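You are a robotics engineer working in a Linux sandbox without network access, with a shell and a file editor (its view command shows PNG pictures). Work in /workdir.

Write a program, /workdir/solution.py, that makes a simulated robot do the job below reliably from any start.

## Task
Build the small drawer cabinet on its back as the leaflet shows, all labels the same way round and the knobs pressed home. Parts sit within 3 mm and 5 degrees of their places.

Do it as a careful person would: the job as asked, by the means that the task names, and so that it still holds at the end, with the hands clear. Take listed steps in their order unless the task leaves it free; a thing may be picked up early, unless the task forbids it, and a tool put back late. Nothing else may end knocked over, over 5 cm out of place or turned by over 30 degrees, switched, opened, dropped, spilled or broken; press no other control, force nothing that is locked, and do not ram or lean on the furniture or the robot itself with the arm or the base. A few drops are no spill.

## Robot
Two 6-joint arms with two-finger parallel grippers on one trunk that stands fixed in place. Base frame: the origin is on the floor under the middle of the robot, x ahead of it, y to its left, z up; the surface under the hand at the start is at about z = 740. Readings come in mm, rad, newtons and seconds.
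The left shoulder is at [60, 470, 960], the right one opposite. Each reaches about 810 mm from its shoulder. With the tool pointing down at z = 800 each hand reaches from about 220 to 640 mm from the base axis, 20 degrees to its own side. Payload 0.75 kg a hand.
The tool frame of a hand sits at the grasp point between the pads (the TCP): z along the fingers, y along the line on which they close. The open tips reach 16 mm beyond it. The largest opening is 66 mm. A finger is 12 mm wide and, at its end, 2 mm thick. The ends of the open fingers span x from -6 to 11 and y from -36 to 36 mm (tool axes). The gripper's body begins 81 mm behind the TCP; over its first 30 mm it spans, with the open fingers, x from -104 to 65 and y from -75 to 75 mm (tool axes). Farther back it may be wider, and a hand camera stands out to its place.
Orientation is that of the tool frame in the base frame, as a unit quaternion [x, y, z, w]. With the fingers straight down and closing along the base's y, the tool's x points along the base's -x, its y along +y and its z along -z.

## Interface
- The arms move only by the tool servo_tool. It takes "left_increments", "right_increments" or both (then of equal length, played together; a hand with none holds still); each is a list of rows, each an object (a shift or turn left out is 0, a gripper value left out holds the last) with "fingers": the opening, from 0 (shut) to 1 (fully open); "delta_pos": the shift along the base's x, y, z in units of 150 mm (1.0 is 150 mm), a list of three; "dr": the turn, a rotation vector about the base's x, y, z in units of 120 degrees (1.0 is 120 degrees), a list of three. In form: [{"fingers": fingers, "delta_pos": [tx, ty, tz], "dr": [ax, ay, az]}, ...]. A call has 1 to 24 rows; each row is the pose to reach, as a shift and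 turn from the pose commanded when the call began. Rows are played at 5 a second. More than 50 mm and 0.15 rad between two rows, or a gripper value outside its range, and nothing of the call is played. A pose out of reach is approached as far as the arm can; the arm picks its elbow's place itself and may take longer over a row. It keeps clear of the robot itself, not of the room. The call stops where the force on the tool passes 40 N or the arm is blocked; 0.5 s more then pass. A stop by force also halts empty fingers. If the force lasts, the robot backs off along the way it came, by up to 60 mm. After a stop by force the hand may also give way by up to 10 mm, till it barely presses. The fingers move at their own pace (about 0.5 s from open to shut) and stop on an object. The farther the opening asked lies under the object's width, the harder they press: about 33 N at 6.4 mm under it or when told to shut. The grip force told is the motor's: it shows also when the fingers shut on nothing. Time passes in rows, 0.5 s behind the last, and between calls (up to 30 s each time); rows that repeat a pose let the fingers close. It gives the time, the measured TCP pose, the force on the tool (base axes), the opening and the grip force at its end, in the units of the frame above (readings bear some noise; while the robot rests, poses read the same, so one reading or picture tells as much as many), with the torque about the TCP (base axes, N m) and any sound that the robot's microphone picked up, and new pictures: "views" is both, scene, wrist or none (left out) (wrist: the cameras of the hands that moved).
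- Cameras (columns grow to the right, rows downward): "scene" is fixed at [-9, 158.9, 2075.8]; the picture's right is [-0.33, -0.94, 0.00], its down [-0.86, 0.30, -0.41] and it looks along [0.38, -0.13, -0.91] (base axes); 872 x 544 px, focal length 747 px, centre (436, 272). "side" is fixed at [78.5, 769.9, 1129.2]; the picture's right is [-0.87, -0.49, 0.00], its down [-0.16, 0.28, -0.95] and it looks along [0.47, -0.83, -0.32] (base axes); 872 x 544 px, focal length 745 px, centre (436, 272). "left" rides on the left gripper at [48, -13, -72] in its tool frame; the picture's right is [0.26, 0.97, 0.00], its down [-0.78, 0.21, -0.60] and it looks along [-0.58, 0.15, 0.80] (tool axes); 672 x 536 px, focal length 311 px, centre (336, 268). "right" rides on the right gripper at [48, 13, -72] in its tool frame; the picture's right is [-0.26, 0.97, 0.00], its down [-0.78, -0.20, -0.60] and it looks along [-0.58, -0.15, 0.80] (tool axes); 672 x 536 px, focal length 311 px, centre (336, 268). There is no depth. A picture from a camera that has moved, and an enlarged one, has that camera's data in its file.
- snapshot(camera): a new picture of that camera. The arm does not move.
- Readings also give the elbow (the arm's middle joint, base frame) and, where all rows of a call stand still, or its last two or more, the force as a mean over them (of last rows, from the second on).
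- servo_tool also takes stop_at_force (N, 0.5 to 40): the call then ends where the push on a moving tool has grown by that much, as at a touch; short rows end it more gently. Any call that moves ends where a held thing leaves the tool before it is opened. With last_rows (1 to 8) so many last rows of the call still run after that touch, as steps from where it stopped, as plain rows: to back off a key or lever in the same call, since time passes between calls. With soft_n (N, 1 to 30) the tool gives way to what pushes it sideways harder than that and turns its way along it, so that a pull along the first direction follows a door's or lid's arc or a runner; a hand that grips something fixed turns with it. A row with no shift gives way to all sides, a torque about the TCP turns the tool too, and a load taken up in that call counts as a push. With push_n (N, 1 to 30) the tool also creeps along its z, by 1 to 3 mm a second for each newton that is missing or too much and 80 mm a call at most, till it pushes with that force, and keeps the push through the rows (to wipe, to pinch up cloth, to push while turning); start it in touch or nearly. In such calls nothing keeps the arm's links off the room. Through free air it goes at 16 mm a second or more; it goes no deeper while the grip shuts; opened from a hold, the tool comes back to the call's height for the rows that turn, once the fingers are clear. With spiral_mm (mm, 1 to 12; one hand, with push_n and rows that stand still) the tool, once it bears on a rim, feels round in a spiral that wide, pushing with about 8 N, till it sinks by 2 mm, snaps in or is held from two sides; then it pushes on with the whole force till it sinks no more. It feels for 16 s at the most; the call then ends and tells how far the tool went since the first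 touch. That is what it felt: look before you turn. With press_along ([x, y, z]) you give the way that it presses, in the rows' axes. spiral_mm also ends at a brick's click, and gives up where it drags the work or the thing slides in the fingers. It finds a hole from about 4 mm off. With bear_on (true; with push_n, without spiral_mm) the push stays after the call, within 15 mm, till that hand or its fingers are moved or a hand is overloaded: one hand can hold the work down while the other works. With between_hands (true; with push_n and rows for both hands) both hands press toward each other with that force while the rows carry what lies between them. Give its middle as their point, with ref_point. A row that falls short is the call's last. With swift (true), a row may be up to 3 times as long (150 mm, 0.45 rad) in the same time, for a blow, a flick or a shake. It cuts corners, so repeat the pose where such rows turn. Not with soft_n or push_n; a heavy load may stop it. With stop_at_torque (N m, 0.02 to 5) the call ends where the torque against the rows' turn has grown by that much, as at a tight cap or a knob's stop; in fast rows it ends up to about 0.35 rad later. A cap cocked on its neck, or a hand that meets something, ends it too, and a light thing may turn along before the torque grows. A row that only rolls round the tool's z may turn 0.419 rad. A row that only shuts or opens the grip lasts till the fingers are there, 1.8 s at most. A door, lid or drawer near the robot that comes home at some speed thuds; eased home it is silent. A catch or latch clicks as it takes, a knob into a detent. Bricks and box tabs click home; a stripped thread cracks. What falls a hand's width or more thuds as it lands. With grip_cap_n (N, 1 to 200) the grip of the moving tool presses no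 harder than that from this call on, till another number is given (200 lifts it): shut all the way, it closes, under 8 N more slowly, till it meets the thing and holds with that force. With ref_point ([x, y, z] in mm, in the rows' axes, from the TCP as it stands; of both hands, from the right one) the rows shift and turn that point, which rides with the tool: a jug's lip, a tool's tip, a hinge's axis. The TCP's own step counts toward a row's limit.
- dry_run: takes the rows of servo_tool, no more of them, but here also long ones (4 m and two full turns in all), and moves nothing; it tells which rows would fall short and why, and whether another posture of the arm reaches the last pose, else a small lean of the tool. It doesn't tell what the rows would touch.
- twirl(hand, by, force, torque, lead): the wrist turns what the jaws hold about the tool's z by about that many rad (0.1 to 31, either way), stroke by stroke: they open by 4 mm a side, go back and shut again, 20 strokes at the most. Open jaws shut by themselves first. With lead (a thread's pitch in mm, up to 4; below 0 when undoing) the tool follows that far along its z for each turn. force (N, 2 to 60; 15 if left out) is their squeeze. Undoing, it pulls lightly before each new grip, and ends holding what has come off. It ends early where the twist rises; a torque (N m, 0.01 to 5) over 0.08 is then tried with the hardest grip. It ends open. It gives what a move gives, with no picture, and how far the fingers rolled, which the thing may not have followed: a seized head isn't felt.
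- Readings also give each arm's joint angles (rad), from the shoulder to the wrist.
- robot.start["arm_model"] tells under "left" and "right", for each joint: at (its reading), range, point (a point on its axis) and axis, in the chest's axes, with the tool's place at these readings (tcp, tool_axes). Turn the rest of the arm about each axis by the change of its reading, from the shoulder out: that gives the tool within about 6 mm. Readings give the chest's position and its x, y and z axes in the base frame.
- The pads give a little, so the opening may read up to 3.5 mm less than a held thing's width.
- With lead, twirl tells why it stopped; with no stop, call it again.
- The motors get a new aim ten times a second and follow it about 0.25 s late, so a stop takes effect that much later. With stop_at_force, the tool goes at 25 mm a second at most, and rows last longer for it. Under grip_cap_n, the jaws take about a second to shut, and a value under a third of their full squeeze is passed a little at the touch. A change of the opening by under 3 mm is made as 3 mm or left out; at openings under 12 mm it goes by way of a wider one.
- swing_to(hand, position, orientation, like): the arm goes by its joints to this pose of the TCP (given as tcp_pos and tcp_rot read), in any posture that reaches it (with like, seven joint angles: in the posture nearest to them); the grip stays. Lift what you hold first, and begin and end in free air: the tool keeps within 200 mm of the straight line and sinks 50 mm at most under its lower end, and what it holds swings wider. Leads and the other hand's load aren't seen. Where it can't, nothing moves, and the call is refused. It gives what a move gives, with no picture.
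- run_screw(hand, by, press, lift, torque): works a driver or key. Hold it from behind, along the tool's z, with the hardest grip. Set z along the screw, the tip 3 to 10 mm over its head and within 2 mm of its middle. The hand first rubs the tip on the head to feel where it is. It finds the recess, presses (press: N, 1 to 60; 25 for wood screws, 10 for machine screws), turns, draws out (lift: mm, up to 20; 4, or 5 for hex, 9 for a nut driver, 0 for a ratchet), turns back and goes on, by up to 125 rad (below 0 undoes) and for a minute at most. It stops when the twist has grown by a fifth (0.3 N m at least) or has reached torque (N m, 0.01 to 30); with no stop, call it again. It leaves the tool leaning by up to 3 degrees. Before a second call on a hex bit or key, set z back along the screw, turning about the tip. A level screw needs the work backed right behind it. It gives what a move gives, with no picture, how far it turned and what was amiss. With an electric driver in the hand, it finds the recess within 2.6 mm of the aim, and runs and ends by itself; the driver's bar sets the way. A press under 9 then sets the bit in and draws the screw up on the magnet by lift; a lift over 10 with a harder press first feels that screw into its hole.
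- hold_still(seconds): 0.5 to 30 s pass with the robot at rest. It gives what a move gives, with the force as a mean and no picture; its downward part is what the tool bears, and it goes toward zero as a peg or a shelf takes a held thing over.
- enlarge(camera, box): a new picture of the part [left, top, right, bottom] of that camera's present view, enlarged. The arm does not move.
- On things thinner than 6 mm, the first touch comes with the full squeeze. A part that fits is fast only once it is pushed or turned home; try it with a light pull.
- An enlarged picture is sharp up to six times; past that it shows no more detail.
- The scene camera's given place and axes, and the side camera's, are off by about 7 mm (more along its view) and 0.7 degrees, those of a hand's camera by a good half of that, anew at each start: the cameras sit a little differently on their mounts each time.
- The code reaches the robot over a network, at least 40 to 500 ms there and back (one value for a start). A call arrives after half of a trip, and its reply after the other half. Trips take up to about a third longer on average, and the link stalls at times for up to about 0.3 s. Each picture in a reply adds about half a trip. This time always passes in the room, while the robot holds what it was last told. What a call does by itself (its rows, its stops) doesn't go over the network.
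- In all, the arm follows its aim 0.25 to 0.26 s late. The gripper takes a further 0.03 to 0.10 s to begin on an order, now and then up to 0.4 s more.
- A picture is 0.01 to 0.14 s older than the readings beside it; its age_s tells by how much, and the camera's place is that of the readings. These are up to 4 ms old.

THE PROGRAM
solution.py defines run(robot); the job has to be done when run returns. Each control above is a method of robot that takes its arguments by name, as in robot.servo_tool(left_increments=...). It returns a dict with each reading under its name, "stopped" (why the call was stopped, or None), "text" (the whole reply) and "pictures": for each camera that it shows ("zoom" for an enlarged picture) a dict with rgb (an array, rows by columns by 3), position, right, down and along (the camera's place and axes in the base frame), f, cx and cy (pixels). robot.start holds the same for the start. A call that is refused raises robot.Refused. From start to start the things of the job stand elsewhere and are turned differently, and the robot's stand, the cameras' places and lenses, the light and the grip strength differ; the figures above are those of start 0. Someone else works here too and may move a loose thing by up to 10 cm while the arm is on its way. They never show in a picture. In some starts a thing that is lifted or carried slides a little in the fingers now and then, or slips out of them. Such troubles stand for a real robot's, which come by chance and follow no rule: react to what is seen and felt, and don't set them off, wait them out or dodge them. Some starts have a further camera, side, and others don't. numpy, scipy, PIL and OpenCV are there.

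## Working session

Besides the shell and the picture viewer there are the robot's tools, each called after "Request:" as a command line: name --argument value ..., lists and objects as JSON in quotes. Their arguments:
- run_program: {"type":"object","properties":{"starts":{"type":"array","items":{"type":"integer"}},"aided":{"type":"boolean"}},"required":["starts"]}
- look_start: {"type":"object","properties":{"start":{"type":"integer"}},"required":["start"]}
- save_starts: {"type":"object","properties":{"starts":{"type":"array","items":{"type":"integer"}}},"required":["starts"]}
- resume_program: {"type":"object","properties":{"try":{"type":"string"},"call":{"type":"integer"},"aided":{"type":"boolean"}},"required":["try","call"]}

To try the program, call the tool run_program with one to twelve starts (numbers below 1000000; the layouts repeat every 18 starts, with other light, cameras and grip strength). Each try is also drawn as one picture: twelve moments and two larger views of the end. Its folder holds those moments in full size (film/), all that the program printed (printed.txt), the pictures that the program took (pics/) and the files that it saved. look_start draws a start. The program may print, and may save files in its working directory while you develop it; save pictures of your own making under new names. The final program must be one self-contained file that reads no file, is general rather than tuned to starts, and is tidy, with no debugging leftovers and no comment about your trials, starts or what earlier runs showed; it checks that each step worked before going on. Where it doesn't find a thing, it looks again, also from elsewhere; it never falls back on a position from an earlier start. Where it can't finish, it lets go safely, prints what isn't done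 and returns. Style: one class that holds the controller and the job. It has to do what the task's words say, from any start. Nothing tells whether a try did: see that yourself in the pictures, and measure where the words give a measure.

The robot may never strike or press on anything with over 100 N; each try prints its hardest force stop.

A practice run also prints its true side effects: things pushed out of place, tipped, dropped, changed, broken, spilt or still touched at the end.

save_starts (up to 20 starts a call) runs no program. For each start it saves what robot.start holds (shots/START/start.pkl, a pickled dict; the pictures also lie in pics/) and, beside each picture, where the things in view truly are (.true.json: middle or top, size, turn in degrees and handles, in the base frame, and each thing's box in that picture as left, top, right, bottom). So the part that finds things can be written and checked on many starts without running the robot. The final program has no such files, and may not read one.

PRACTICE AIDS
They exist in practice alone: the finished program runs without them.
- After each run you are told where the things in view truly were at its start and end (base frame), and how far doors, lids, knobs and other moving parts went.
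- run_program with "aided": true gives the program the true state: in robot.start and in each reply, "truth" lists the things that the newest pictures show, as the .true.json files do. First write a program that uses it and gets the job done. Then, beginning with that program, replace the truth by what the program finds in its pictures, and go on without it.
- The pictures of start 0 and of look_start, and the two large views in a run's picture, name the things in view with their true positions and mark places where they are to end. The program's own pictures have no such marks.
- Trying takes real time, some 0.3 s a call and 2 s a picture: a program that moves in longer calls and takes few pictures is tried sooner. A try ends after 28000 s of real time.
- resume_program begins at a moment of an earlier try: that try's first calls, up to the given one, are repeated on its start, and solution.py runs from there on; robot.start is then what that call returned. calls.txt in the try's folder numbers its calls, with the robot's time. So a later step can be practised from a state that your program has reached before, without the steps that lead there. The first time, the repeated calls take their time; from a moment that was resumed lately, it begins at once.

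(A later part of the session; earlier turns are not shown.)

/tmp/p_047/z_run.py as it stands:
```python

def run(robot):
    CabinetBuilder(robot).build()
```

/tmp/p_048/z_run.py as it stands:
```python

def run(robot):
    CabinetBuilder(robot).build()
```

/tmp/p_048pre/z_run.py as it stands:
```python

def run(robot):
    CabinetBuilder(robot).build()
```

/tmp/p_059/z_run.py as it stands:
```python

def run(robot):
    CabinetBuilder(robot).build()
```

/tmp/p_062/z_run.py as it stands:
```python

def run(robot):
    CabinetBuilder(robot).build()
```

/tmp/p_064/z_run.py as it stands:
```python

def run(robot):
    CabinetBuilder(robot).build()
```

```bash
cd /workdir && printf '\n\ndef run(robot):\n    CabinetBuilder(robot).build()\n' > p/z_run.py && ./mk.sh && wc -l solution.py && cp solution.py /tmp/final_A.py && sed -n 1,520p solution.py
```

```text
2338 solution.py
"""Builds the small drawer cabinet on its back with two arms and their hand cameras.

Lengths are in mm. A pose is a 4 x 4 matrix, and a box is the matrix that maps the cube
[-1, 1]^3 onto it. Most helpers take whole stacks of them.
"""
from collections import Counter
from itertools import product
from types import SimpleNamespace as Record

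import cv2
import numpy as np
from scipy.optimize import least_squares, linear_sum_assignment
from scipy.spatial.transform import Rotation

X, Y, Z = np.eye(3)
CUBE = np.array([(x, y, z) for x in (-1, 1) for y in (-1, 1) for z in (-1, 1)], float)
NO_BOXES, SPECK = np.zeros((0, 4, 4)), np.eye(4)[None]


# ---------------------------------------------------------------------------- geometry

def pose(axes=np.eye(3), place=np.zeros(3)):
    T = np.zeros(np.broadcast_shapes(np.shape(axes)[:-2], np.shape(place)[:-1]) + (4, 4))
    T[..., :3, :3], T[..., :3, 3], T[..., 3, 3] = axes, place, 1
    return T


def spin(vector):
    vector = np.asarray(vector, float)
    return Rotation.from_rotvec(vector.reshape(-1, 3)).as_matrix().reshape(vector.shape + (3,))


def unspin(axes):
    return Rotation.from_matrix(axes.reshape(-1, 3, 3)).as_rotvec().reshape(axes.shape[:-1])


def shift(x=0, y=0, z=0):
    return pose(place=np.stack(np.broadcast_arrays(x, y, z), -1))


def turn(axis, degrees):
    return pose(spin(np.radians(degrees)[..., None] * axis))


def flat(x, y, z, degrees):
    return shift(x, y, z) @ turn(Z, degrees)


def twist(six):
    return pose(spin(six[..., 3:]), six[..., :3])


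def untwist(T):
    return np.concatenate([T[..., :3, 3], unspin(T[..., :3, :3])], -1)


def inv(T):
    back = np.swapaxes(T[..., :3, :3], -1, -2)
    return pose(back, -(back @ T[..., :3, 3:])[..., 0])


def apply(T, points):
    return np.atleast_2d(points) @ np.swapaxes(T[..., :3, :3], -1, -2) + T[..., None, :3, 3]


def at(T):
    return T[..., :3, 3]


def heading(vector):
    return np.degrees(np.arctan2(vector[..., 1], vector[..., 0]))


def tilt(T):
    return np.degrees(np.arccos(np.clip(T[..., 2, 2], -1, 1)))


def wrap(degrees, period=360):
    return (degrees + period / 2) % period - period / 2


def norm(vector):
    return np.linalg.norm(vector, axis=-1)


def grid(*ranges):
    return [a.ravel() for a in np.meshgrid(*ranges, indexing="ij")]


def between(A, B, share):
    """The poses at these shares of the straight way from A to B."""
    share = np.asarray(share, float)[..., None]
    return pose(A[:3, :3] @ spin(share * unspin(A[:3, :3].T @ B[:3, :3])), at(A) + share * (at(B) - at(A)))


def boxes(*spans):
    """Boxes from rows of x0, x1, y0, y1, z0, z1."""
    spans = np.reshape(spans, (-1, 3, 2)).astype(float)
    return pose(np.eye(3) * np.ptp(spans, axis=2)[:, None] / 2, spans.mean(2))


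def grown(some, margin):
    some = some.copy()
    some[..., :3, :3] *= 1 + margin / np.linalg.norm(some[..., :3, :3], axis=-2, keepdims=True)
    return some


def gap(movers, others, far=40.0):
    """For each stack of boxes in movers, its least distance from the others (separating axes)."""
    if len(movers) > 250:
        return np.concatenate([gap(movers[k:k + 250], others, far) for k in range(0, len(movers), 250)])
    out = np.full(len(movers), far)
    if not len(movers):
        return out
    movers = movers.reshape(len(movers), -1, 4, 4)
    a, b = np.linalg.norm(movers[..., :3, :3], axis=-2), np.linalg.norm(others[:, :3, :3], axis=-2)
    axes = others[:, :3, :3] / b[:, None]
    offsets = np.einsum("pnmi,mij->pnmj", at(movers)[:, :, None] - at(others), axes, optimize=True)
    p, n, m = np.nonzero(norm(np.maximum(abs(offsets) - b, 0)) - norm(a)[..., None] < far)
    a, b, t = a[p, n], b[m], offsets[p, n, m]
    R = np.swapaxes(axes[m], 1, 2) @ (movers[p, n, :3, :3] / a[:, None])
    S, i, j = abs(R), [1, 2, 0], [2, 0, 1]
    faces = abs(t) - b - (S * a[:, None]).sum(2)
    own_faces = abs((R * t[..., None]).sum(1)) - a - (S * b[..., None]).sum(1)
    crossed = (abs(t[:, j, None] * R[:, i] - t[:, i, None] * R[:, j]) - 0.05
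               - b[:, i, None] * S[:, j] - b[:, j, None] * S[:, i]
               - a[:, None, i] * S[..., j] - a[:, None, j] * S[..., i]) / np.sqrt(np.maximum(1 - R * R, 1e-6))
    np.minimum.at(out, p, np.hstack([faces, own_faces, crossed.reshape(-1, 9)]).max(1))
    return out


def hidden(eye, points, screens):
    """Which points lie in or behind any of the boxes, seen from the eye."""
    back = np.linalg.inv(screens)
    origin = apply(back, eye[None]).astype(np.float32)
    rays = ((points - eye) @ np.swapaxes(back[:, :3, :3], 1, 2) + 1e-9).astype(np.float32)
    middle, half = -origin / rays, 1 / abs(rays)
    enter, leave = (middle - half).max(2), (middle + half).min(2)
    return ((enter < leave) & (enter > 0) & (enter < 1)).any(0)


# ---------------------------------------------------------------------------- the kit
# A part's frame has its origin in the middle of its underside and x along its length.

TABLE = 740.0
BOARD_TOP, GROOVE_FLOOR, CARCASS_TOP = 12.0, 4.0, 100.0
GROOVE_X, HOUSINGS = 95.5, (-81.0, -27.0, 27.0, 81.0)
RACK_FLOOR, RACK_SLOTS = 8.0, 36.0 * np.arange(-3, 4)
TRAY_TOP, TRAY_HOLES = 12.0, np.array([(-128, y, 12.0) for y in range(-100, 101, 50)])
# A knob from its peg's tip upward, in round slices: bottom, top, radius.
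KNOB_SLICES = np.array([(0, 6, 3.6), (6, 7.3, 6.4), (7.3, 13, 5.1), (13, 15, 7.2), (15, 22.3, 9), (22.3, 24, 8)])
# The same as a line: height, radius.
KNOB_PROFILE = np.array([(0, 3.4), (0.7, 3.95), (5.99, 3.95), (6, 6.45), (11.4, 5.1), (15.2, 9), (21.4, 9),
                         (23.1, 8), (24, 5.1)])
NO_SIDE = np.zeros(3)


def outline(x0, x1, y0, y1, z, bright=1):
    """The edges of a level rectangle, each with the side on which the picture is brighter."""
    return [((x0, y0, z), (x1, y0, z), bright * Y), ((x0, y1, z), (x1, y1, z), -bright * Y),
            ((x0, y0, z), (x0, y1, z), bright * X), ((x1, y0, z), (x1, y1, z), -bright * X)]


def posts(xs, ys, z0, z1):
    return [((x, y, z0), (x, y, z1), NO_SIDE) for x in xs for y in ys]


def make_shape(kind, size, edges, solid=None, marks=(), step=3.0):
    """A part's hull, the boxes that hide things, points along its edges, and telling bright-dark pairs."""
    hull = boxes((-size[0] / 2, size[0] / 2, -size[1] / 2, size[1] / 2, 0, size[2]))
    rows = []
    for a, b, bright in edges:
        a, b = np.array(a, float), np.array(b, float)
        count = max(1, int(norm(b - a) / step))
        rows += [(a + (b - a) * (k + 0.5) / count, (b - a) / norm(b - a), bright) for k in range(count)]
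    points, along, bright = np.swapaxes(rows, 0, 1)
    return Record(kind=kind, size=np.array(size, float), hull=hull, points=points, along=along, bright=bright,
                  solid=grown(hull if solid is None else boxes(*solid), -0.12),
                  marks=np.array(marks or [(NO_SIDE, NO_SIDE)], float))


def corners(shape, T, scale=1):
    """The corners of a part's hull at these poses; every second one is a top corner."""
    return apply(T @ shape.hull[0], CUBE * scale)


def board_shape():
    edges = outline(-111, 111, -99, 99, BOARD_TOP)
    for x in (-GROOVE_X, GROOVE_X):
        edges += outline(x - 4.8, x + 4.8, -89.3, 89.3, BOARD_TOP, -1)
    return make_shape("board", (222, 198, BOARD_TOP), edges, step=4.0)


def side_shape():
    """The housings face +y."""
    ends = [-89] + [x + d for x in HOUSINGS for d in (-3.3, 3.3)] + [89]
    front, _, *short = outline(-89, 89, -4.5, 4.5, 96)
    edges = [front] + short + posts((-89, 89), (-4.5, 4.5), 0, 96) + outline(-89, 89, -4.5, 4.5, 0, 0)[:2]
    solid = [(-89, 89, -4.5, 1.5, 0, 96)]
    for x0, x1 in zip(ends[::2], ends[1::2]):
        solid.append((x0, x1, -4.5, 4.5, 0, 96))
        edges.append(((x0, 4.5, 96), (x1, 4.5, 96), -Y))
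    for x in HOUSINGS:
        back, _, *cheeks = outline(x - 3.3, x + 3.3, 1.5, 4.5, 96, -1)
        edges += [back] + cheeks + posts((x - 3.3, x + 3.3), (4.5,), 0, 96)
    marks = [((x + s * 5.6, 3, 96), (x + s, 3, 96)) for x in HOUSINGS for s in (-1, 1)]
    return make_shape("side", (178, 9, 96), edges, solid, marks)


def panel_shape(kind, length, slot=None, marks=()):
    a = length / 2
    edges = posts((-a, a), (-3, 3), 0, 88) + outline(-a, a, -3, 3, 0, 0)[:2]
    if slot is None:
        return make_shape(kind, (length, 6, 88), edges + outline(-a, a, -3, 3, 88))
    edges += posts((-3.3, 3.3), (-3, 3), *slot) + outline(-3.3, 3.3, -3, 3, 44, 0)[:2]
    for x0, x1 in [(-a, -3.3), (3.3, a)] if slot[1] == 88 else [(-a, a)]:
        edges += outline(x0, x1, -3, 3, 88)
    solid = [(-a, -3.3, -3, 3, 0, 88), (3.3, a, -3, 3, 0, 88), (-a, a, -3, 3, 44 - slot[0], 88 - slot[0])]
    return make_shape(kind, (length, 6, 88), edges, solid, marks)


def ring(radius, z, bright, count=12):
    """The edges of a level circle; bright is 1 where its inside is the brighter side."""
    rim = apply(turn(Z, np.arange(count + 1) * 360 / count), X)[:, 0] * radius / np.cos(np.pi / count)
    return [(a + z * Z, b + z * Z, -bright * (a + b)) for a, b in zip(rim, rim[1:])]


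def drawer_shape(length):
    """It stands on its back with the coloured front on top; the label lies toward -y, the open side toward +y."""
    a = length / 2
    edges = (outline(-a, a, -23.5, 23.5, 88, 0) + outline(-a, a, -23.5, 23.5, 82, 0) + outline(-a, a, -23.5, 21.5, 0, 0)
             + posts((-a, a), (-23.5, 21.5), 0, 82) + outline(-22, 22, -20.5, -11.5, 88) + ring(4, 88, 0)
             + posts((4 - a, a - 4), (21.5,), 5, 82) + outline(4 - a, a - 4, 0, 21.5, 5, 0)[1:2])
    solid = [(-a, a, -23.5, 23.5, 82, 88), (-a, a, -23.5, -19.5, 0, 88), (-a, a, -23.5, 21.5, 0, 5),
             (-a, 4 - a, -23.5, 21.5, 0, 88), (a - 4, a, -23.5, 21.5, 0, 88)]
    shape = make_shape("drawer", (length, 47, 88), edges, solid)
    xs, ys, zs = np.linspace(8 - a, a - 8, int(a / 6)), (-15, -5, 5, 15), range(12, 80, 12)
    shape.painted = np.vstack([np.transpose(g) for g in (
        grid(xs, ys[1:], (82, 88)), grid(xs, (-23.5, 23.5), 85), grid((-a, a), ys, 85))])
    shape.bare = np.vstack([np.transpose(g) for g in (
        grid(xs, (-23.5, -19.5), zs), grid(xs, ys, (0, 5)), grid((-a, 4 - a, a - 4, a), ys, zs))])
    return shape


def knob_shape():
    """It stands on the tip of its peg. Its edges depend on the view."""
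    solid = [(-r * a, r * a, -r * b, r * b, low, high) for low, high, r in ((0.7, 6, 3.9), (6, 15, 5), (15.2, 21.4, 9))
             for a, b in ((0.92, 0.38), (0.7, 0.7), (0.38, 0.92))]
    return make_shape("knob", (18, 18, 24), ring(9, 20, 0), solid)


def knob_outline(eye):
    """The points of a knob that lie on its outline as seen from this place in its frame."""
    z, angle = grid(np.union1d(KNOB_PROFILE[:, 0], np.arange(0, 24, 0.8)), np.arange(0, 360, 4) + heading(eye))
    outward = apply(turn(Z, angle), X)[:, 0]
    points = outward * np.interp(z, *KNOB_PROFILE.T)[:, None] + z[:, None] * Z
    rays, steps = (points - eye) / norm(points - eye)[:, None], np.arange(-5, 5.1, 0.25)
    lines = points[:, None] + rays[:, None] * (steps * abs(steps))[:, None]
    grazing = np.nonzero((np.interp(lines[..., 2], *KNOB_PROFILE.T, 0, 0) - norm(lines[..., :2])).max(1) < 0.015)[0]
    some = grazing[np.unique(np.cross(rays[grazing], eye) // 0.6, axis=0, return_index=True)[1]]
    return Record(points=points[some], along=np.cross(Z, outward[some]), bright=0 * outward[some])


def knob_resting(degrees):
    """The pose of a knob whose head rests over the origin, its axis so many degrees from upright."""
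    T = turn(Y, degrees) @ shift(z=-18)
    return shift(z=-apply(T, KNOB_PROFILE @ (Z, X))[..., 2].min(-1)) @ T


BOARD, SIDE = board_shape(), side_shape()
PLAIN = panel_shape("plain panel", 187)
SLOTTED = panel_shape("slotted panel", 187, (44, 88),
                      [((s * 7, y, 88), (s * 1.5, y, 88)) for s in (-1, 1) for y in (-1, 1)])
UPRIGHT = panel_shape("upright", 101, (0, 44),
                      [((s * 45, 0, 88), (s * x, 0, 88)) for s in (-1, 1) for x in (56, 65, 75, 85)])
RACK = make_shape("rack", (200, 250, 30), outline(-100, 100, -125, 125, RACK_FLOOR, 0),
                  [(-100, 100, -125, 125, 0, RACK_FLOOR), (-45, 45, -125, 125, 0, 30)])
TRAY = make_shape("tray", (300, 250, TRAY_TOP), outline(-150, 150, -125, 125, TRAY_TOP, 0), step=5.0)
LEAFLET = make_shape("leaflet", (4, 420, 297), posts((0,), (-210, 210), 0, 297) + outline(0, 1, -210, 210, 0, 0)[2:3])
DRAWER, WIDE_DRAWER = drawer_shape(87), drawer_shape(181)
FRONT = make_shape("label and hole", (1, 1, 1), outline(-22, 22, -20.2, -11.2, 88.35, 0) + ring(4.27, 88, -1, 40),
                   step=1.0)
KNOB = knob_shape()
CABINET = boxes((-111, 111, -99, 99, 0, CARCASS_TOP + 18))
FRONTS = boxes((-100, 100, -89, 89, CARCASS_TOP, CARCASS_TOP + 18))
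OVER_CABINET = boxes((-115, 115, -105, 105, 0, CARCASS_TOP + 90))
KNOB_RESTS = knob_resting(np.array([73, 90, 105, 120, 135, 180]))
KNOB_LYING = KNOB_RESTS[0]
# The drawers as the leaflet places them: name, shape, x and y on the board.
DRAWERS = [("wide", WIDE_DRAWER, 0, -54), ("green", DRAWER, -47, 0), ("blue", DRAWER, 47, 0),
           ("red", DRAWER, -47, 54), ("yellow", DRAWER, 47, 54)]
# Colours, counted from the table's: ranges of log red/green, log blue/green and log green.
TINTS = {"table": [(-0.12, 0.1, -0.13, 0.1, -1.2, 0.6)],
         "wide": [(0.06, 0.23, 0.07, 0.32, -0.4, 9), (0.06, 0.36, 0.02, 0.32, 0.25, 9)],
         "green": [(-9, -0.1, -9, -0.08, -9, 9)],
         "blue": [(-9, 0.1, 0.34, 9, -9, 9)],
         "red": [(0.75, 9, -0.3, 0.3, -9, 9)],
         "yellow": [(0.15, 0.6, -9, -0.34, 0.12, 9), (0.15, 0.7, -9, -0.9, -9, 9)],
         "tray": [(0.3, 0.75, -0.45, 0.02, -1.5, 0.05)],
         "knob": [(0.18, 0.55, -0.35, 0.1, -9, 9)],
         "paper": [(0.12, 0.36, -0.03, 0.2, 0.15, 9)]}


# ---------------------------------------------------------------------------- the robot

JOINTS = [0, 1, 3, 4, 5, 6]
# What each joint lags by (rad): a fixed part, and a part for each mm that the wrist is held out.
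SAG = np.array([(0, 3.1, -8, 0, -1, 0), (0, -0.0475, 0, 0, 0, 0)]) * 1e-3
FRICTION = np.array([(2.2, 0, 5.8, 2, 2.4, 2), (0, 0.029, 0, 0, 0, 0)]) * 1e-3
STIFFNESS = np.array([43, 265, 227, 10, 37, 10]) * 1e3  # N mm for each rad of lag
OFFSET_SPREAD = (0.015, 0.012, 0.012, 0.04, 0.025, 0.045)  # how far the joints may be off their readings, rad
TIP, TIP_HALF, FULL_OPENING = 16.0, np.array([4.5, 3.0]), 66.0
PALM = boxes((-19, 21, -76, 76, -96, -70), (-36, 34, -76, 76, -99, -93), (-39, 26, -23, 23, -132, -86),
             (-114, -39, -23, 23, -139, -92), (20, 68, -28, 28, -95, -68), (-36, 36, -36, 36, -215, -130))
CAMERA_BOX = -4  # where the camera's own box stands among an arm's
# A finger in slices: x0, x1, how far its inner and outer faces stand from the opening, z0, z1.
FINGER = np.array([(-3.5, 9.5, 0, 4.5, 10, 16), (-7, 12, 0.5, 7.5, 4, 10), (-10, 14, 1, 11, -4, 4),
                   (-13, 18, 2, 16, -14, -4), (-19, 23, 3, 21, -28, -14), (-26, 31, 4, 27, -70, -28)])
ROBOT_BODY = boxes((-200, 180, -640, 640, 700, 835), (-60, 150, 380, 560, 835, 910),
                   (-60, 150, -560, -380, 835, 910), (-200, 60, -120, 120, 835, 1700))
WALL = boxes((-400, 1000, -800, -605, 700, 1700))  # the table's right end stands at a wall


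def fingertip_shape():
    """The outline of the fully open fingertips, as a hand's camera sees it."""
    edges = []
    for mirror in (1, 1, 1), (1, -1, 1):
        a, b, c, d, e = np.array([(11.5, 42.85, 0), (8.26, 36, 16.1), (8.26, 32.8, 16.1), (-1.2, 32.8, 16.1),
                                  (-7.16, 34.45, 0)]) * mirror
        edges += [(a, b, X), (c, d, -Y * mirror), (d, e, -Y * mirror)]
    return make_shape("fingertips", (1, 1, 1), edges, step=1.0)


def on_tips(tools):
    """These orientations of the tool, placed so that the lowest spot of the shut fingertips lies at the origin."""
    lowest = np.clip(-tools[..., 2, :2] / 0.2, -1, 1) * TIP_HALF + (3, 0)
    return tools @ shift(*-lowest.T, -TIP)


FINGERTIPS = fingertip_shape()
PINCH = 12.0  # how far beyond the TCP the fingers pinch
APPROACH, RETREAT = 55.0, 40.0  # how far back a grip begins and ends


def pinches(xs, leans, heights, width, opening, near=35, tolerance=1.5, sink=0.0, cants=(0,)):
    """Tool poses that close across a part's y from above and lean along its length: as they take and as they hold it.

    The hand settles within the tolerance when it is near, and then goes lower than the pose by the sink.
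    It may come canted crosswise by some degrees; the part then tips into line as the fingers shut.
    """
    x, lean, half_turn, height, cant = grid(xs, leans, (0, 180), heights, cants)
    holds = shift(x, 0, height) @ turn(Y, lean) @ turn(Z, half_turn) @ turn(X, 180) @ shift(-3.5, 0, -PINCH)
    return Record(holds=holds, takes=shift(z=height) @ turn(X, cant) @ shift(z=-height) @ holds,
                  width=width, opening=opening, near=near, tolerance=tolerance, sink=sink,
                  cost=(x / 70) ** 2 + (lean / 55) ** 2 + abs(cant) / 6 + (height - height[0]) / 12,
                  few=(x * lean >= 0) & np.isin(abs(x), (0, max(xs))) & np.isin(abs(lean), (0, 15, 25, 35, 45))
                  & (height == height[0]))


def reframed(grips, *frames, costs=0, alike=False):
    """The same grips in each of these frames. A part that is alike in all of them is held the same way."""
    frames = np.reshape(frames, (-1, 1, 4, 4))
    holds = np.broadcast_to(np.eye(4), frames.shape) @ grips.holds if alike else frames @ grips.holds
    return Record(**{**vars(grips), "holds": holds.reshape(-1, 4, 4), "takes": (frames @ grips.takes).reshape(-1, 4, 4),
                     "cost": (np.broadcast_to(costs, len(frames))[:, None] + grips.cost).ravel()})


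def chosen(grips, some):
    return Record(**{**vars(grips), "holds": grips.holds[some], "takes": grips.takes[some], "cost": grips.cost[some]})


# The board is held by a rim beside a groove. Where the hand lacks room, it leans over the board.
BOARD_GRIPS = [reframed(pinches(range(-70, 71, 10), (-25, -15, 0, 15, 25), 0, 10.7, 17.5, 12, 0.7),
                        turn(Z, np.array([90, -90])) @ shift(0, 105.2, BOARD_TOP - 0.5 - lean / 20) @ turn(X, lean))
               for lean in (0, 8, 14)]
STANDING_KNOB_GRIPS = reframed(pinches([0], (-30, -15, 0, 15, 30), 19, 18, 32, 30, 0.7),
                               turn(Z, np.arange(0, 180, 30)), alike=True)
LYING_KNOB_GRIPS = pinches([0], (-27, -35, -43), 19.5, 18, 30, 30, 0.7, sink=1.0)


def knob_carrying_grips(T):
    """For a knob that lies so: across its head, squarely or askew, and if it lies flat also end to end."""
    level = inv(knob_resting(tilt(T)))
    head = pinches((0, 2), range(-60, 46, 15), 9, 18, 27, 30, 0.7, sink=2.0)
    ends = pinches((0, -3, 3), range(-30, 31, 10), 9, 24, 34, 30, 0.7, sink=5.0)
    return [reframed(head, level @ turn(Z, np.array([-25, 0, 25])), costs=(1, 0, 1)),
            reframed(ends, level @ flat(-5.7, 0, 0, 90), costs=0.5)][:1 + int(tilt(T) < 95)]


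def drawer_carrying_grips(shape):
    """Across the front or the back, through the open side round an end wall, and canted across the front."""
    a, wall = shape.size[0] / 2, pose(np.column_stack([Z, X, Y]), 44 * Z)
    upside_down = shift(z=88) @ turn(Y, 180)
    return [reframed(pinches((15 - a, 0, a - 15), range(-60, 61, 10), 82, 47, 64), np.eye(4), upside_down),
            reframed(pinches((-20, -10, 0), range(-60, 61, 10), 4, 4, 22), shift(2 - a) @ wall, shift(a - 2) @ wall),
            pinches((20 - a, 0, a - 20), range(-30, 31, 15), 81, 47, 65, cants=(-14, 14))]


# ---------------------------------------------------------------------------- the leaflet's steps
# The fits are tighter than the arms are exact. So a part goes in with one bottom corner first, is pressed
# lightly against the walls at that corner, and only then is set straight.

def leaning(corner, steps):
    """Poses of a part, counted from its place, that lead with one bottom corner.

    A step holds how far the part dips toward that corner lengthwise and crosswise (degrees), the corner's
    shift outward, lengthwise and crosswise, and upward (mm), and its push outward and downward (N).
    The crosswise dip turns about the height given with the corner.
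    """
    (sx, sy), (pitch, roll, x, y, z) = np.sign(corner[:2]), np.transpose(steps)[:5]
    end, flank = shift(corner[0]), shift(0, *corner[1:])
    return shift(sx * x, sy * y, z) @ flank @ turn(X, -sy * roll) @ inv(flank) @ end @ turn(Y, sx * pitch) @ inv(end)


def askew(signs, steps):
    """Poses of a panel, counted from its place, from the crosswise shifts of both ends, and lengthwise and up."""
    (sx, sy), (a, b, x, z) = signs, np.transpose(steps)
    return flat(sx * x, sy * (a + b) / 2, z, sx * sy * np.degrees(np.arcsin((a - b) / PLAIN.size[0])))


def corner_place(name, shape, grips, homes, steps, corner=None, signs=((1, 1), (1, -1), (-1, 1), (-1, -1)), costs=0.0):
    """A place with the ways of leading a part into it. The leeway is how far above each step the corner may stay."""
    leads = np.c_[signs, np.ones(len(signs))] * (corner or shape.size * (0.5, 0.5, 0))
    ways = [Record(home=home, corner=lead, poses=home @ leaning(lead, steps)) for home in homes for lead in leads]
    return Record(name=name, shape=shape, grips=grips, ways=ways, costs=costs, steps=np.array(steps),
                  leeway=np.full(len(steps), 6.0))


def side_place(sign):
    steps = [(4, 14, -5, -4, 20, 0, 0, 0), (4, 14, -5, -4, 4, 0, 0, 0), (4, 14, 0, 0, 3, 0.6, 0.6, 0.3),
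             (4, 0, 0, 0, 0, 0.7, 0.4, 0.3), (0, 0, 0, 0, -1, 0.5, 0, 0.7), (0, 0, 0, 0, -1, 0, 0, 1.2)]
    return corner_place("side", SIDE, pinches(range(-40, 41, 10), range(-45, 46, 5), (72, 82), 9, 24, 40),
                        [flat(sign * GROOVE_X, 0, GROOVE_FLOOR, sign * 90)], steps)


def panel_place(shape, y):
    """A panel goes down askew between the sides, then swings straight so that its ends latch into the housings."""
    ahead = 3 if abs(y) > 50 else 20
    steps = [(ahead, ahead - 64, 0, 100), (ahead, ahead - 64, 0, 74), (3, -42, 3, 74), (-1, -42, 3, 74), (0, -8, 0, 74),
             (0, 5, 0, 74), (0, -5, 0, 74), (5, 0, 0, 74), (-5, 0, 0, 74), (0, 0, 0, 74), (0, 0, 0, -1.5)]
    homes = [(flat(0, y, BOARD_TOP, angle), np.sign(y) * sign) for angle, sign in ((0, 1), (180, -1))]
    ways = [Record(home=home, poses=home @ askew((end, sign), steps)) for home, sign in homes for end in (1, -1)]
    xs = [x for x in range(-40, 41, 10) if shape is PLAIN or abs(x) > 15]
    grips = pinches(xs, range(-45, 46, 5), (64, 74), 6, 20, 40)
    return Record(name=shape.kind, shape=shape, grips=grips, ways=ways, costs=0.0)


def upright_place():
    steps = [(10, 10, -5, -3, 100, 0, 0, 0), (10, 10, -5, -3, 84, 0, 0, 0), (10, 10, -0.2, -3, 84, 0.7, 0, 0),
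             (8, 10, -1.2, -3, 76, 0.5, 0, 1), (4, 10, -0.5, -3, 74, 0.3, 0, 1), (0, 10, 0, -3, 66, 0, 0, 0),
             (0, 10, 0, -3, 50, 0, 0, 0), (0, 10, 0, -3, 43.4, 0, 0, 0), (0, 10, 0, 0, 42.5, 0, 0.8, 1),
             (0, 5, 0, 0, 41, 0, 0.8, 1), (0, 0, 0, 0, 36, 0, 0.3, 1), (0, 0, 0, 0, -1, 0, 0, 0.5)]
    return corner_place("upright", UPRIGHT, pinches(range(-35, 36, 5), range(-45, 46, 5), (64, 74), 6, 20, 40),
                        [flat(0, HOUSINGS[2], BOARD_TOP, angle) for angle in (90, -90)], steps, (50.5, 3, 44))


def drawer_place(colour, shape, x, y):
    """The fingers stay above the carcass: the drawer slides down the last bit by itself."""
    dip = np.degrees(np.arcsin(12 / shape.size[0]))
    steps = [(dip, 14, -8, -5, 100, 0, 0, 0), (dip, 14, -8, -5, 82, 0, 0, 0), (dip, 14, 0, -5, 82, 0.7, 0, 0),
             (0, 14, 0, -5, 82, 0.7, 0, 0), (0, 14, 0, 0, 82, 0.2, 0.7, 0), (0, 0, 0, 0, 81, 0, 0.7, 0.3),
             (0, 0, 0, 0, 70, 0, 0.3, 0.5), (0, 0, 0, 0, 14.5, 0, 0.5, 0)]
    place = corner_place(colour + " drawer", shape, pinches(range(-20, 21, 10), range(-35, 36, 5), 82, 47, 62),
                         [shift(x, y, BOARD_TOP)], steps, signs=((1, -1), (-1, -1)),
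                         costs=(0.5 * (x > 0), 0.5 * (x < 0)))
    place.leeway[[1, 6]] = 3.6
    return place


def knob_place(colour, x, y):
    """A knob dips only toward a finger: any other way, it would roll between the pads."""
    steps = [(0, 25, 0, -1.8, 17, 0, 0, 0), (0, 25, 0, -1.8, 3.5, 0, 0, 0), (0, 25, 0, -1.4, 3.5, 0, 0, 1.2),
             (0, 25, 0, 0, 3, 0, 0.55, 1.4), (0, 25, 0, 0, 3, 0, 0.1, 1.4), (0, 0, 0, 0, 2, 0, 0, 1.2),
             (0, 0, 0, 0, -1, 0, 0, 1.0)]
    homes = flat(x, y, BOARD_TOP + 82, np.arange(0, 360, 15))
    place = corner_place("knob", KNOB, STANDING_KNOB_GRIPS, homes, steps, (0, 3.5, 0), [(0, 1)])
    place.drawer, place.leeway[5] = colour + " drawer", 2.3
    return place


CARCASS = ([side_place(1), side_place(-1)] + [panel_place(PLAIN, HOUSINGS[k]) for k in (0, 3, 1)]
           + [panel_place(SLOTTED, HOUSINGS[2]), upright_place()])
CELLS = [drawer_place(*row) for row in DRAWERS]
HOLES = [knob_place(colour, x, y) for colour, _, x, y in DRAWERS]
# A side that leans outward meets a panel only low down, so the panel seeks its housings there once more.
ROCKING = askew((1, 1), [(0, 0, 0, 26), (2.5, -2.5, 0, 22), (-2.5, 2.5, 0, 18), (2.5, -2.5, 0, 14), (-2.5, 2.5, 0, 11),
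                         (2.5, -2.5, 0, 8), (-2, 2, 0, 6), (0, 0, 0, 4)])
# The fingertips' aims in tipping a drawer over, counted outward and upward from its top edge.
TIPPING = shift(np.array([-6, -6, -6, 16, 35, 42, 72]), 0, np.array([55, 8, -11, -11, -18, -24, -14]))

# Where the right hand's camera looks for drawers and knobs, first and then further, and where they are sought.
TRAY_SIDE = [(340, -120), (350, -300), (480, -420), (500, -290), (640, -320), (570, -180)]
WHOLE_TABLE = [(340, -480), (620, -480), (450, -150), (330, 0), (560, -40), (680, -230)]
LOOSE_AREA = (200, 780, -590, 200)

# Rounds of an edge fit: search width (px), number of guesses, their spread, shrinking tolerances (px).
FINE = [(4, 1, 0.0, (2, 1.5, 1.5)), (4, 1, 0.0, (1.5, 1.5))]
NEAR = [(12, 40, 0.7, (5, 4, 3, 2, 2))] + FINE
WIDE = [(40, 150, 1.0, (12, 8, 6, 4, 3, 3)), (10, 30, 0.2, (4, 3, 2, 2))] + FINE


def freedom(mm, rad, up=None, tilt=None):
    """How far a pose may be off: three shifts and three turns in its own axes."""
    tilt = rad if tilt is None else tilt
    return np.array([mm, mm, mm if up is None else up, tilt, tilt, rad], float)


LEAN = np.array([0.01, 0.01, 0.01, 0.03, 1e-4, 1e-4])  # a side's freedom in its groove


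class Setback(Exception):
    """A step did not work out."""


class CabinetBuilder:
    """The controller of both arms, and the job."""

    def __init__(self, robot):
        self.robot = robot
        self.random = np.random.default_rng(0)
```

Request:
run_program --starts '[100,101,102,103,104,105]' --aided false

```text
start 100: the program ran to its end; ended at 2304 s after 875 calls; force stops 0; side effects: none; picture: runs/066_start100/film.png
truly, at the start (base frame, mm): grooved back board middle [506.0, -30.0, 746.0], turned -90.0 degrees; housed side panel middle [520.0, 297.0, 796.0], turned 0.0 degrees; housed side panel middle [520.0, 153.0, 796.0], turned 0.0 degrees; slotted panel middle [520.0, 189.0, 792.0], turned 0.0 degrees; short upright middle [520.0, 261.0, 792.0], turned 0.0 degrees; plain panel middle [520.0, 333.0, 792.0], turned 0.0 degrees; plain panel middle [520.0, 225.0, 792.0], turned 0.0 degrees; plain panel middle [520.0, 117.0, 792.0], turned 0.0 degrees; red drawer box middle [595.0, -360.0, 796.0], turned -2.0 degrees; yellow drawer box middle [521.0, -176.0, 771.0], turned 153.0 degrees; green drawer box middle [474.0, -356.0, 796.0], turned -2.0 degrees; blue drawer box middle [599.0, -276.0, 796.0], turned -2.0 degrees; wide drawer box middle [531.0, -443.0, 796.0], turned -2.0 degrees; wooden knob middle [386.0, -252.0, 758.0], turned 88.0 degrees; wooden knob middle [384.0, -302.0, 758.0], turned 88.0 degrees; wooden knob middle [382.0, -352.0, 758.0], turned 88.0 degrees
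truly, at the end (base frame, mm): grooved back board middle [365.0, -21.0, 746.0], turned -109.0 degrees; housed side panel middle [396.0, 70.0, 792.0], turned 161.0 degrees; housed side panel middle [333.0, -111.0, 792.0], turned -19.0 degrees; slotted panel middle [390.0, -30.0, 796.0], turned -109.0 degrees; short upright middle [390.0, -30.0, 796.0], turned -18.0 degrees; plain panel middle [288.0, 6.0, 796.0], turned -109.0 degrees; plain panel middle [340.0, -11.0, 796.0], turned -109.0 degrees; plain panel middle [441.0, -48.0, 796.0], turned -109.0 degrees; red drawer box middle [431.0, 6.0, 796.0], turned -109.0 degrees; yellow drawer box middle [400.0, -83.0, 796.0], turned -109.0 degrees; green drawer box middle [380.0, 25.0, 796.0], turned -109.0 degrees; blue drawer box middle [349.0, -65.0, 796.0], turned -109.0 degrees; wide drawer box middle [314.0, -2.0, 796.0], turned -109.0 degrees; wooden knob middle [380.0, 25.0, 846.0], turned -45.0 degrees; wooden knob middle [314.0, -2.0, 846.0], turned -129.0 degrees; wooden knob middle [349.0, -65.0, 846.0], turned -11.0 degrees
Setback: the fingers missed the yellow drawer.

start 101: the program ran to its end; ended at 1778 s after 742 calls; force stops 0; side effects: none; picture: runs/066_start101/film.png
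truly, at the start (base frame, mm): grooved back board middle [509.0, 6.0, 746.0], turned -84.0 degrees; housed side panel middle [514.0, 347.0, 796.0], turned 1.0 degrees; housed side panel middle [517.0, 203.0, 796.0], turned 1.0 degrees; slotted panel middle [516.0, 239.0, 792.0], turned 1.0 degrees; short upright middle [514.0, 311.0, 792.0], turned 1.0 degrees; plain panel middle [513.0, 383.0, 792.0], turned 1.0 degrees; plain panel middle [515.0, 275.0, 792.0], turned 1.0 degrees; plain panel middle [517.0, 168.0, 792.0], turned 1.0 degrees; red drawer box middle [593.0, -309.0, 796.0], turned -6.0 degrees; yellow drawer box middle [481.0, -212.0, 796.0], turned 174.0 degrees; green drawer box middle [472.0, -296.0, 796.0], turned -6.0 degrees; blue drawer box middle [602.0, -224.0, 796.0], turned -6.0 degrees; wide drawer box middle [524.0, -387.0, 796.0], turned -6.0 degrees; wooden knob middle [391.0, -187.0, 758.0], turned 84.0 degrees; wooden knob middle [386.0, -237.0, 758.0], turned 84.0 degrees; wooden knob middle [380.0, -287.0, 758.0], turned 84.0 degrees
truly, at the end (base frame, mm): grooved back board middle [401.0, 19.0, 746.0], turned -101.0 degrees; housed side panel middle [383.0, -75.0, 792.0], turned -11.0 degrees; housed side panel middle [420.0, 113.0, 792.0], turned 169.0 degrees; slotted panel middle [427.0, 14.0, 796.0], turned -101.0 degrees; short upright middle [428.0, 14.0, 796.0], turned -11.0 degrees; plain panel middle [322.0, 35.0, 796.0], turned 79.0 degrees; plain panel middle [375.0, 24.0, 796.0], turned -101.0 degrees; plain panel middle [481.0, 3.0, 796.0], turned -101.0 degrees; red drawer box middle [464.0, 55.0, 796.0], turned -101.0 degrees; yellow drawer box middle [444.0, -38.0, 796.0], turned -101.0 degrees; green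 drawer box middle [410.0, 65.0, 796.0], turned -101.0 degrees; blue drawer box middle [393.0, -27.0, 796.0], turned -101.0 degrees; wide drawer box middle [348.0, 30.0, 796.0], turned -101.0 degrees; wooden knob middle [348.0, 30.0, 846.0], turned -35.0 degrees; wooden knob middle [464.0, 55.0, 846.0], turned 160.0 degrees; wooden knob middle [444.0, -38.0, 846.0], turned -153.0 degrees

start 102: the program ran to its end; ended at 1840 s after 803 calls; force stops 0; side effects: none; picture: runs/066_start102/film.png
truly, at the start (base frame, mm): grooved back board middle [526.0, -68.0, 746.0], turned -90.0 degrees; housed side panel middle [520.0, 297.0, 796.0], turned 0.0 degrees; housed side panel middle [520.0, 153.0, 796.0], turned 0.0 degrees; slotted panel middle [520.0, 189.0, 792.0], turned 0.0 degrees; short upright middle [520.0, 261.0, 792.0], turned 0.0 degrees; plain panel middle [520.0, 333.0, 792.0], turned 0.0 degrees; plain panel middle [520.0, 225.0, 792.0], turned 0.0 degrees; plain panel middle [520.0, 117.0, 792.0], turned 0.0 degrees; red drawer box middle [708.0, -381.0, 784.0], turned -107.0 degrees; yellow drawer box middle [493.0, -220.0, 796.0], turned 73.0 degrees; green drawer box middle [493.0, -345.0, 796.0], turned -106.0 degrees; blue drawer box middle [604.0, -267.0, 796.0], turned 0.0 degrees; wide drawer box middle [544.0, -438.0, 796.0], turned 0.0 degrees; wooden knob middle [390.0, -254.0, 758.0], turned 90.0 degrees; wooden knob middle [390.0, -304.0, 758.0], turned 90.0 degrees; wooden knob middle [390.0, -354.0, 758.0], turned 90.0 degrees
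truly, at the end (base frame, mm): grooved back board middle [367.0, -23.0, 746.0], turned -111.0 degrees; housed side panel middle [332.0, -112.0, 792.0], turned -21.0 degrees; housed side panel middle [402.0, 66.0, 792.0], turned 159.0 degrees; slotted panel middle [392.0, -33.0, 796.0], turned -111.0 degrees; short upright middle [392.0, -33.0, 796.0], turned -21.0 degrees; plain panel middle [292.0, 7.0, 796.0], turned -111.0 degrees; plain panel middle [342.0, -13.0, 796.0], turned -111.0 degrees; plain panel middle [443.0, -53.0, 796.0], turned -111.0 degrees; red drawer box middle [434.0, 1.0, 796.0], turned -111.0 degrees; yellow drawer box middle [400.0, -86.0, 796.0], turned -111.0 degrees; green drawer box middle [384.0, 20.0, 796.0], turned -111.0 degrees; blue drawer box middle [350.0, -67.0, 796.0], turned -111.0 degrees; wide drawer box middle [317.0, -4.0, 796.0], turned -111.0 degrees; wooden knob middle [384.0, 20.0, 846.0], turned 87.0 degrees; wooden knob middle [317.0, -4.0, 846.0], turned -94.0 degrees; wooden knob middle [350.0, -67.0, 846.0], turned -138.0 degrees
Setback: the plain panel is not where it was.

start 103: the program crashed; ended at 1371 s after 500 calls; force stops 0; side effects: none; picture: runs/066_start103/film.png
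truly, at the start (base frame, mm): grooved back board middle [532.0, 3.0, 746.0], turned 8.0 degrees; housed side panel middle [489.0, 348.0, 796.0], turned -1.0 degrees; housed side panel middle [486.0, 204.0, 796.0], turned -1.0 degrees; slotted panel middle [487.0, 240.0, 792.0], turned -1.0 degrees; short upright middle [488.0, 312.0, 792.0], turned -1.0 degrees; plain panel middle [490.0, 384.0, 792.0], turned -1.0 degrees; plain panel middle [488.0, 276.0, 792.0], turned -1.0 degrees; plain panel middle [486.0, 168.0, 792.0], turned -1.0 degrees; red drawer box middle [665.0, -344.0, 763.0], turned -88.0 degrees; yellow drawer box middle [378.0, -95.0, 763.0], turned -180.0 degrees; green drawer box middle [424.0, -295.0, 796.0], turned 0.0 degrees; blue drawer box middle [545.0, -248.0, 796.0], turned 17.0 degrees; wide drawer box middle [485.0, -380.0, 796.0], turned 0.0 degrees; wooden knob middle [332.0, -195.0, 758.0], turned 90.0 degrees; wooden knob middle [332.0, -245.0, 758.0], turned 90.0 degrees; wooden knob middle [332.0, -295.0, 758.0], turned 90.0 degrees
truly, at the end (base frame, mm): grooved back board middle [352.0, 32.0, 746.0], turned 78.0 degrees; housed side panel middle [371.0, 125.0, 792.0], turned 168.0 degrees; housed side panel middle [333.0, -62.0, 792.0], turned -11.0 degrees; slotted panel middle [378.0, 27.0, 796.0], turned -102.0 degrees; short upright middle [378.0, 27.0, 796.0], turned -12.0 degrees; plain panel middle [431.0, 15.0, 796.0], turned 78.0 degrees; plain panel middle [325.0, 37.0, 796.0], turned 78.0 degrees; plain panel middle [273.0, 47.0, 796.0], turned 78.0 degrees; red drawer box middle [665.0, -387.0, 783.0], turned 159.0 degrees; yellow drawer box middle [395.0, -26.0, 796.0], turned -102.0 degrees; green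 drawer box middle [361.0, 78.0, 796.0], turned -102.0 degrees; blue drawer box middle [342.0, -15.0, 796.0], turned -102.0 degrees; wide drawer box middle [300.0, 43.0, 796.0], turned -102.0 degrees; wooden knob middle [332.0, -195.0, 758.0], turned 90.0 degrees; wooden knob middle [332.0, -245.0, 758.0], turned 90.0 degrees; wooden knob middle [332.0, -295.0, 758.0], turned 90.0 degrees
solution.py:1055: RuntimeWarning: invalid value encountered in divide
  return total / len(pairs) / len(views)
The red drawer is not to be found.
Traceback (most recent call last):
  File "solution.py", line 2338, in run
    CabinetBuilder(robot).build()
    ~~~~~~~~~~~~~~~~~~~~~~~~~~~^^
  File "solution.py", line 2323, in build
    self.persist(self.mount_one, places)
    ~~~~~~~~~~~~^^^^^^^^^^^^^^^^^^^^^^^^
  File "solution.py", line 2309, in persist
    if step(*arguments):
       ~~~~^^^^^^^^^^^^
  File "solution.py", line 2234, in mount_one
    if awkward and places[0].shape.kind in ("drawer", "knob") and self.rearrange(places, plan is None):
                                                                  ~~~~~~~~~~~~~~^^^^^^^^^^^^^^^^^^^^^^
  File "solution.py", line 2221, in rearrange
    return stuck and any(self.nudge(t) if t.shape is KNOB else self.tip_over(t) for t in things)
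                     ~~~^^^^^^^^^^^^^^^^^^^^^^^^^^^^^^^^^^^^^^^^^^^^^^^^^^^^^^^^^^^^^^^^^^^^^^^^
  File "solution.py", line 2221, in <genexpr>
    return stuck and any(self.nudge(t) if t.shape is KNOB else self.tip_over(t) for t in things)
                                                               ~~~~~~~~~~~~~^^^
  File "solution.py", line 2073, in tip_over
    self.survey_loose()
    ~~~~~~~~~~~~~~~~~^^
  File "solution.py", line 1920, in survey_loose
    self.find_knobs(views)
    ~~~~~~~~~~~~~~~^^^^^^^
  File "solution.py", line 1900, in find_knobs
    for T in self.find_standing_knobs(views):
             ~~~~~~~~~~~~~~~~~~~~~~~~^^^^^^^
  File "solution.py", line 1444, in find_standing_knobs
    found = [self.fit_knob(views, images, shift(*hole)) for hole in holes]
             ~~~~~~~~~~~~~^^^^^^^^^^^^^^^^^^^^^^^^^^^^^
  File "solution.py", line 1396, in fit_knob
    for k in np.argsort(norm(ways) ** 4 / ways[:, 2] ** 3):
                                          ~~~~^^^^^^
IndexError: too many indices for array: array is 1-dimensional, but 2 were indexed

start 104: the program ran to its end; ended at 2179 s after 822 calls; force stops 0; side effects: none; picture: runs/066_start104/film.png
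truly, at the start (base frame, mm): grooved back board middle [521.0, -64.0, 746.0], turned 84.0 degrees; housed side panel middle [499.0, 298.0, 796.0], turned -1.0 degrees; housed side panel middle [497.0, 154.0, 796.0], turned -1.0 degrees; slotted panel middle [498.0, 190.0, 792.0], turned -1.0 degrees; short upright middle [499.0, 262.0, 792.0], turned -1.0 degrees; plain panel middle [500.0, 334.0, 792.0], turned -1.0 degrees; plain panel middle [498.0, 226.0, 792.0], turned -1.0 degrees; plain panel middle [497.0, 118.0, 792.0], turned -1.0 degrees; red drawer box middle [691.0, -333.0, 763.0], turned 134.0 degrees; yellow drawer box middle [427.0, -266.0, 796.0], turned -178.0 degrees; green drawer box middle [430.0, -351.0, 796.0], turned 2.0 degrees; blue drawer box middle [560.0, -273.0, 796.0], turned 108.0 degrees; wide drawer box middle [473.0, -437.0, 796.0], turned 15.0 degrees; wooden knob middle [334.0, -254.0, 758.0], turned 92.0 degrees; wooden knob middle [336.0, -304.0, 758.0], turned 92.0 degrees; wooden knob middle [338.0, -354.0, 758.0], turned 92.0 degrees
truly, at the end (base frame, mm): grooved back board middle [328.0, -13.0, 746.0], turned 68.0 degrees; housed side panel middle [363.0, 76.0, 792.0], turned 158.0 degrees; housed side panel middle [292.0, -102.0, 792.0], turned -22.0 degrees; slotted panel middle [353.0, -24.0, 796.0], turned -112.0 degrees; short upright middle [353.0, -23.0, 796.0], turned -21.0 degrees; plain panel middle [253.0, 17.0, 796.0], turned 68.0 degrees; plain panel middle [303.0, -3.0, 796.0], turned -112.0 degrees; plain panel middle [403.0, -44.0, 796.0], turned -112.0 degrees; red drawer box middle [396.0, 10.0, 796.0], turned -112.0 degrees; yellow drawer box middle [360.0, -77.0, 796.0], turned -112.0 degrees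; green drawer box middle [345.0, 30.0, 796.0], turned -112.0 degrees; blue drawer box middle [310.0, -57.0, 796.0], turned -112.0 degrees; wide drawer box middle [278.0, 7.0, 796.0], turned -112.0 degrees; wooden knob middle [278.0, 7.0, 846.0], turned 173.0 degrees; wooden knob middle [345.0, 30.0, 846.0], turned -105.0 degrees; wooden knob middle [310.0, -57.0, 846.0], turned 16.0 degrees
Setback: the green drawer is not where it was.
Setback: no knob can be taken up.

start 105: the program ran to its end; ended at 2068 s after 866 calls; force stops 0; side effects: none; picture: runs/066_start105/film.png
truly, at the start (base frame, mm): grooved back board middle [490.0, 3.0, 746.0], turned -5.0 degrees; housed side panel middle [466.0, 346.0, 796.0], turned 1.0 degrees; housed side panel middle [470.0, 203.0, 796.0], turned 1.0 degrees; slotted panel middle [469.0, 239.0, 792.0], turned 1.0 degrees; short upright middle [467.0, 311.0, 792.0], turned 1.0 degrees; plain panel middle [465.0, 382.0, 792.0], turned 1.0 degrees; plain panel middle [468.0, 275.0, 792.0], turned 1.0 degrees; plain panel middle [471.0, 167.0, 792.0], turned 1.0 degrees; red drawer box middle [546.0, -295.0, 796.0], turned 0.0 degrees; yellow drawer box middle [436.0, -195.0, 796.0], turned 68.0 degrees; green drawer box middle [424.0, -295.0, 796.0], turned 0.0 degrees; blue drawer box middle [546.0, -210.0, 796.0], turned 0.0 degrees; wide drawer box middle [503.0, -409.0, 796.0], turned 161.0 degrees; wooden knob middle [332.0, -195.0, 758.0], turned 90.0 degrees; wooden knob middle [301.0, -303.0, 753.0], turned 175.0 degrees; wooden knob middle [332.0, -295.0, 758.0], turned 90.0 degrees
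truly, at the end (base frame, mm): grooved back board middle [347.0, 23.0, 746.0], turned 79.0 degrees; housed side panel middle [366.0, 117.0, 792.0], turned 168.0 degrees; housed side panel middle [328.0, -70.0, 792.0], turned -11.0 degrees; slotted panel middle [374.0, 18.0, 796.0], turned 79.0 degrees; short upright middle [374.0, 17.0, 796.0], turned -12.0 degrees; plain panel middle [268.0, 40.0, 796.0], turned 78.0 degrees; plain panel middle [321.0, 28.0, 796.0], turned -102.0 degrees; plain panel middle [427.0, 7.0, 796.0], turned -101.0 degrees; red drawer box middle [410.0, 59.0, 796.0], turned -101.0 degrees; yellow drawer box middle [391.0, -34.0, 796.0], turned -101.0 degrees; green drawer box middle [356.0, 69.0, 796.0], turned -102.0 degrees; blue drawer box middle [338.0, -23.0, 796.0], turned -102.0 degrees; wide drawer box middle [294.0, 34.0, 796.0], turned -102.0 degrees; wooden knob middle [338.0, -23.0, 846.0], turned 170.0 degrees; wooden knob middle [391.0, -34.0, 846.0], turned -62.0 degrees; wooden knob middle [294.0, 34.0, 846.0], turned -71.0 degrees
Setback: the yellow drawer is not where it was.
```

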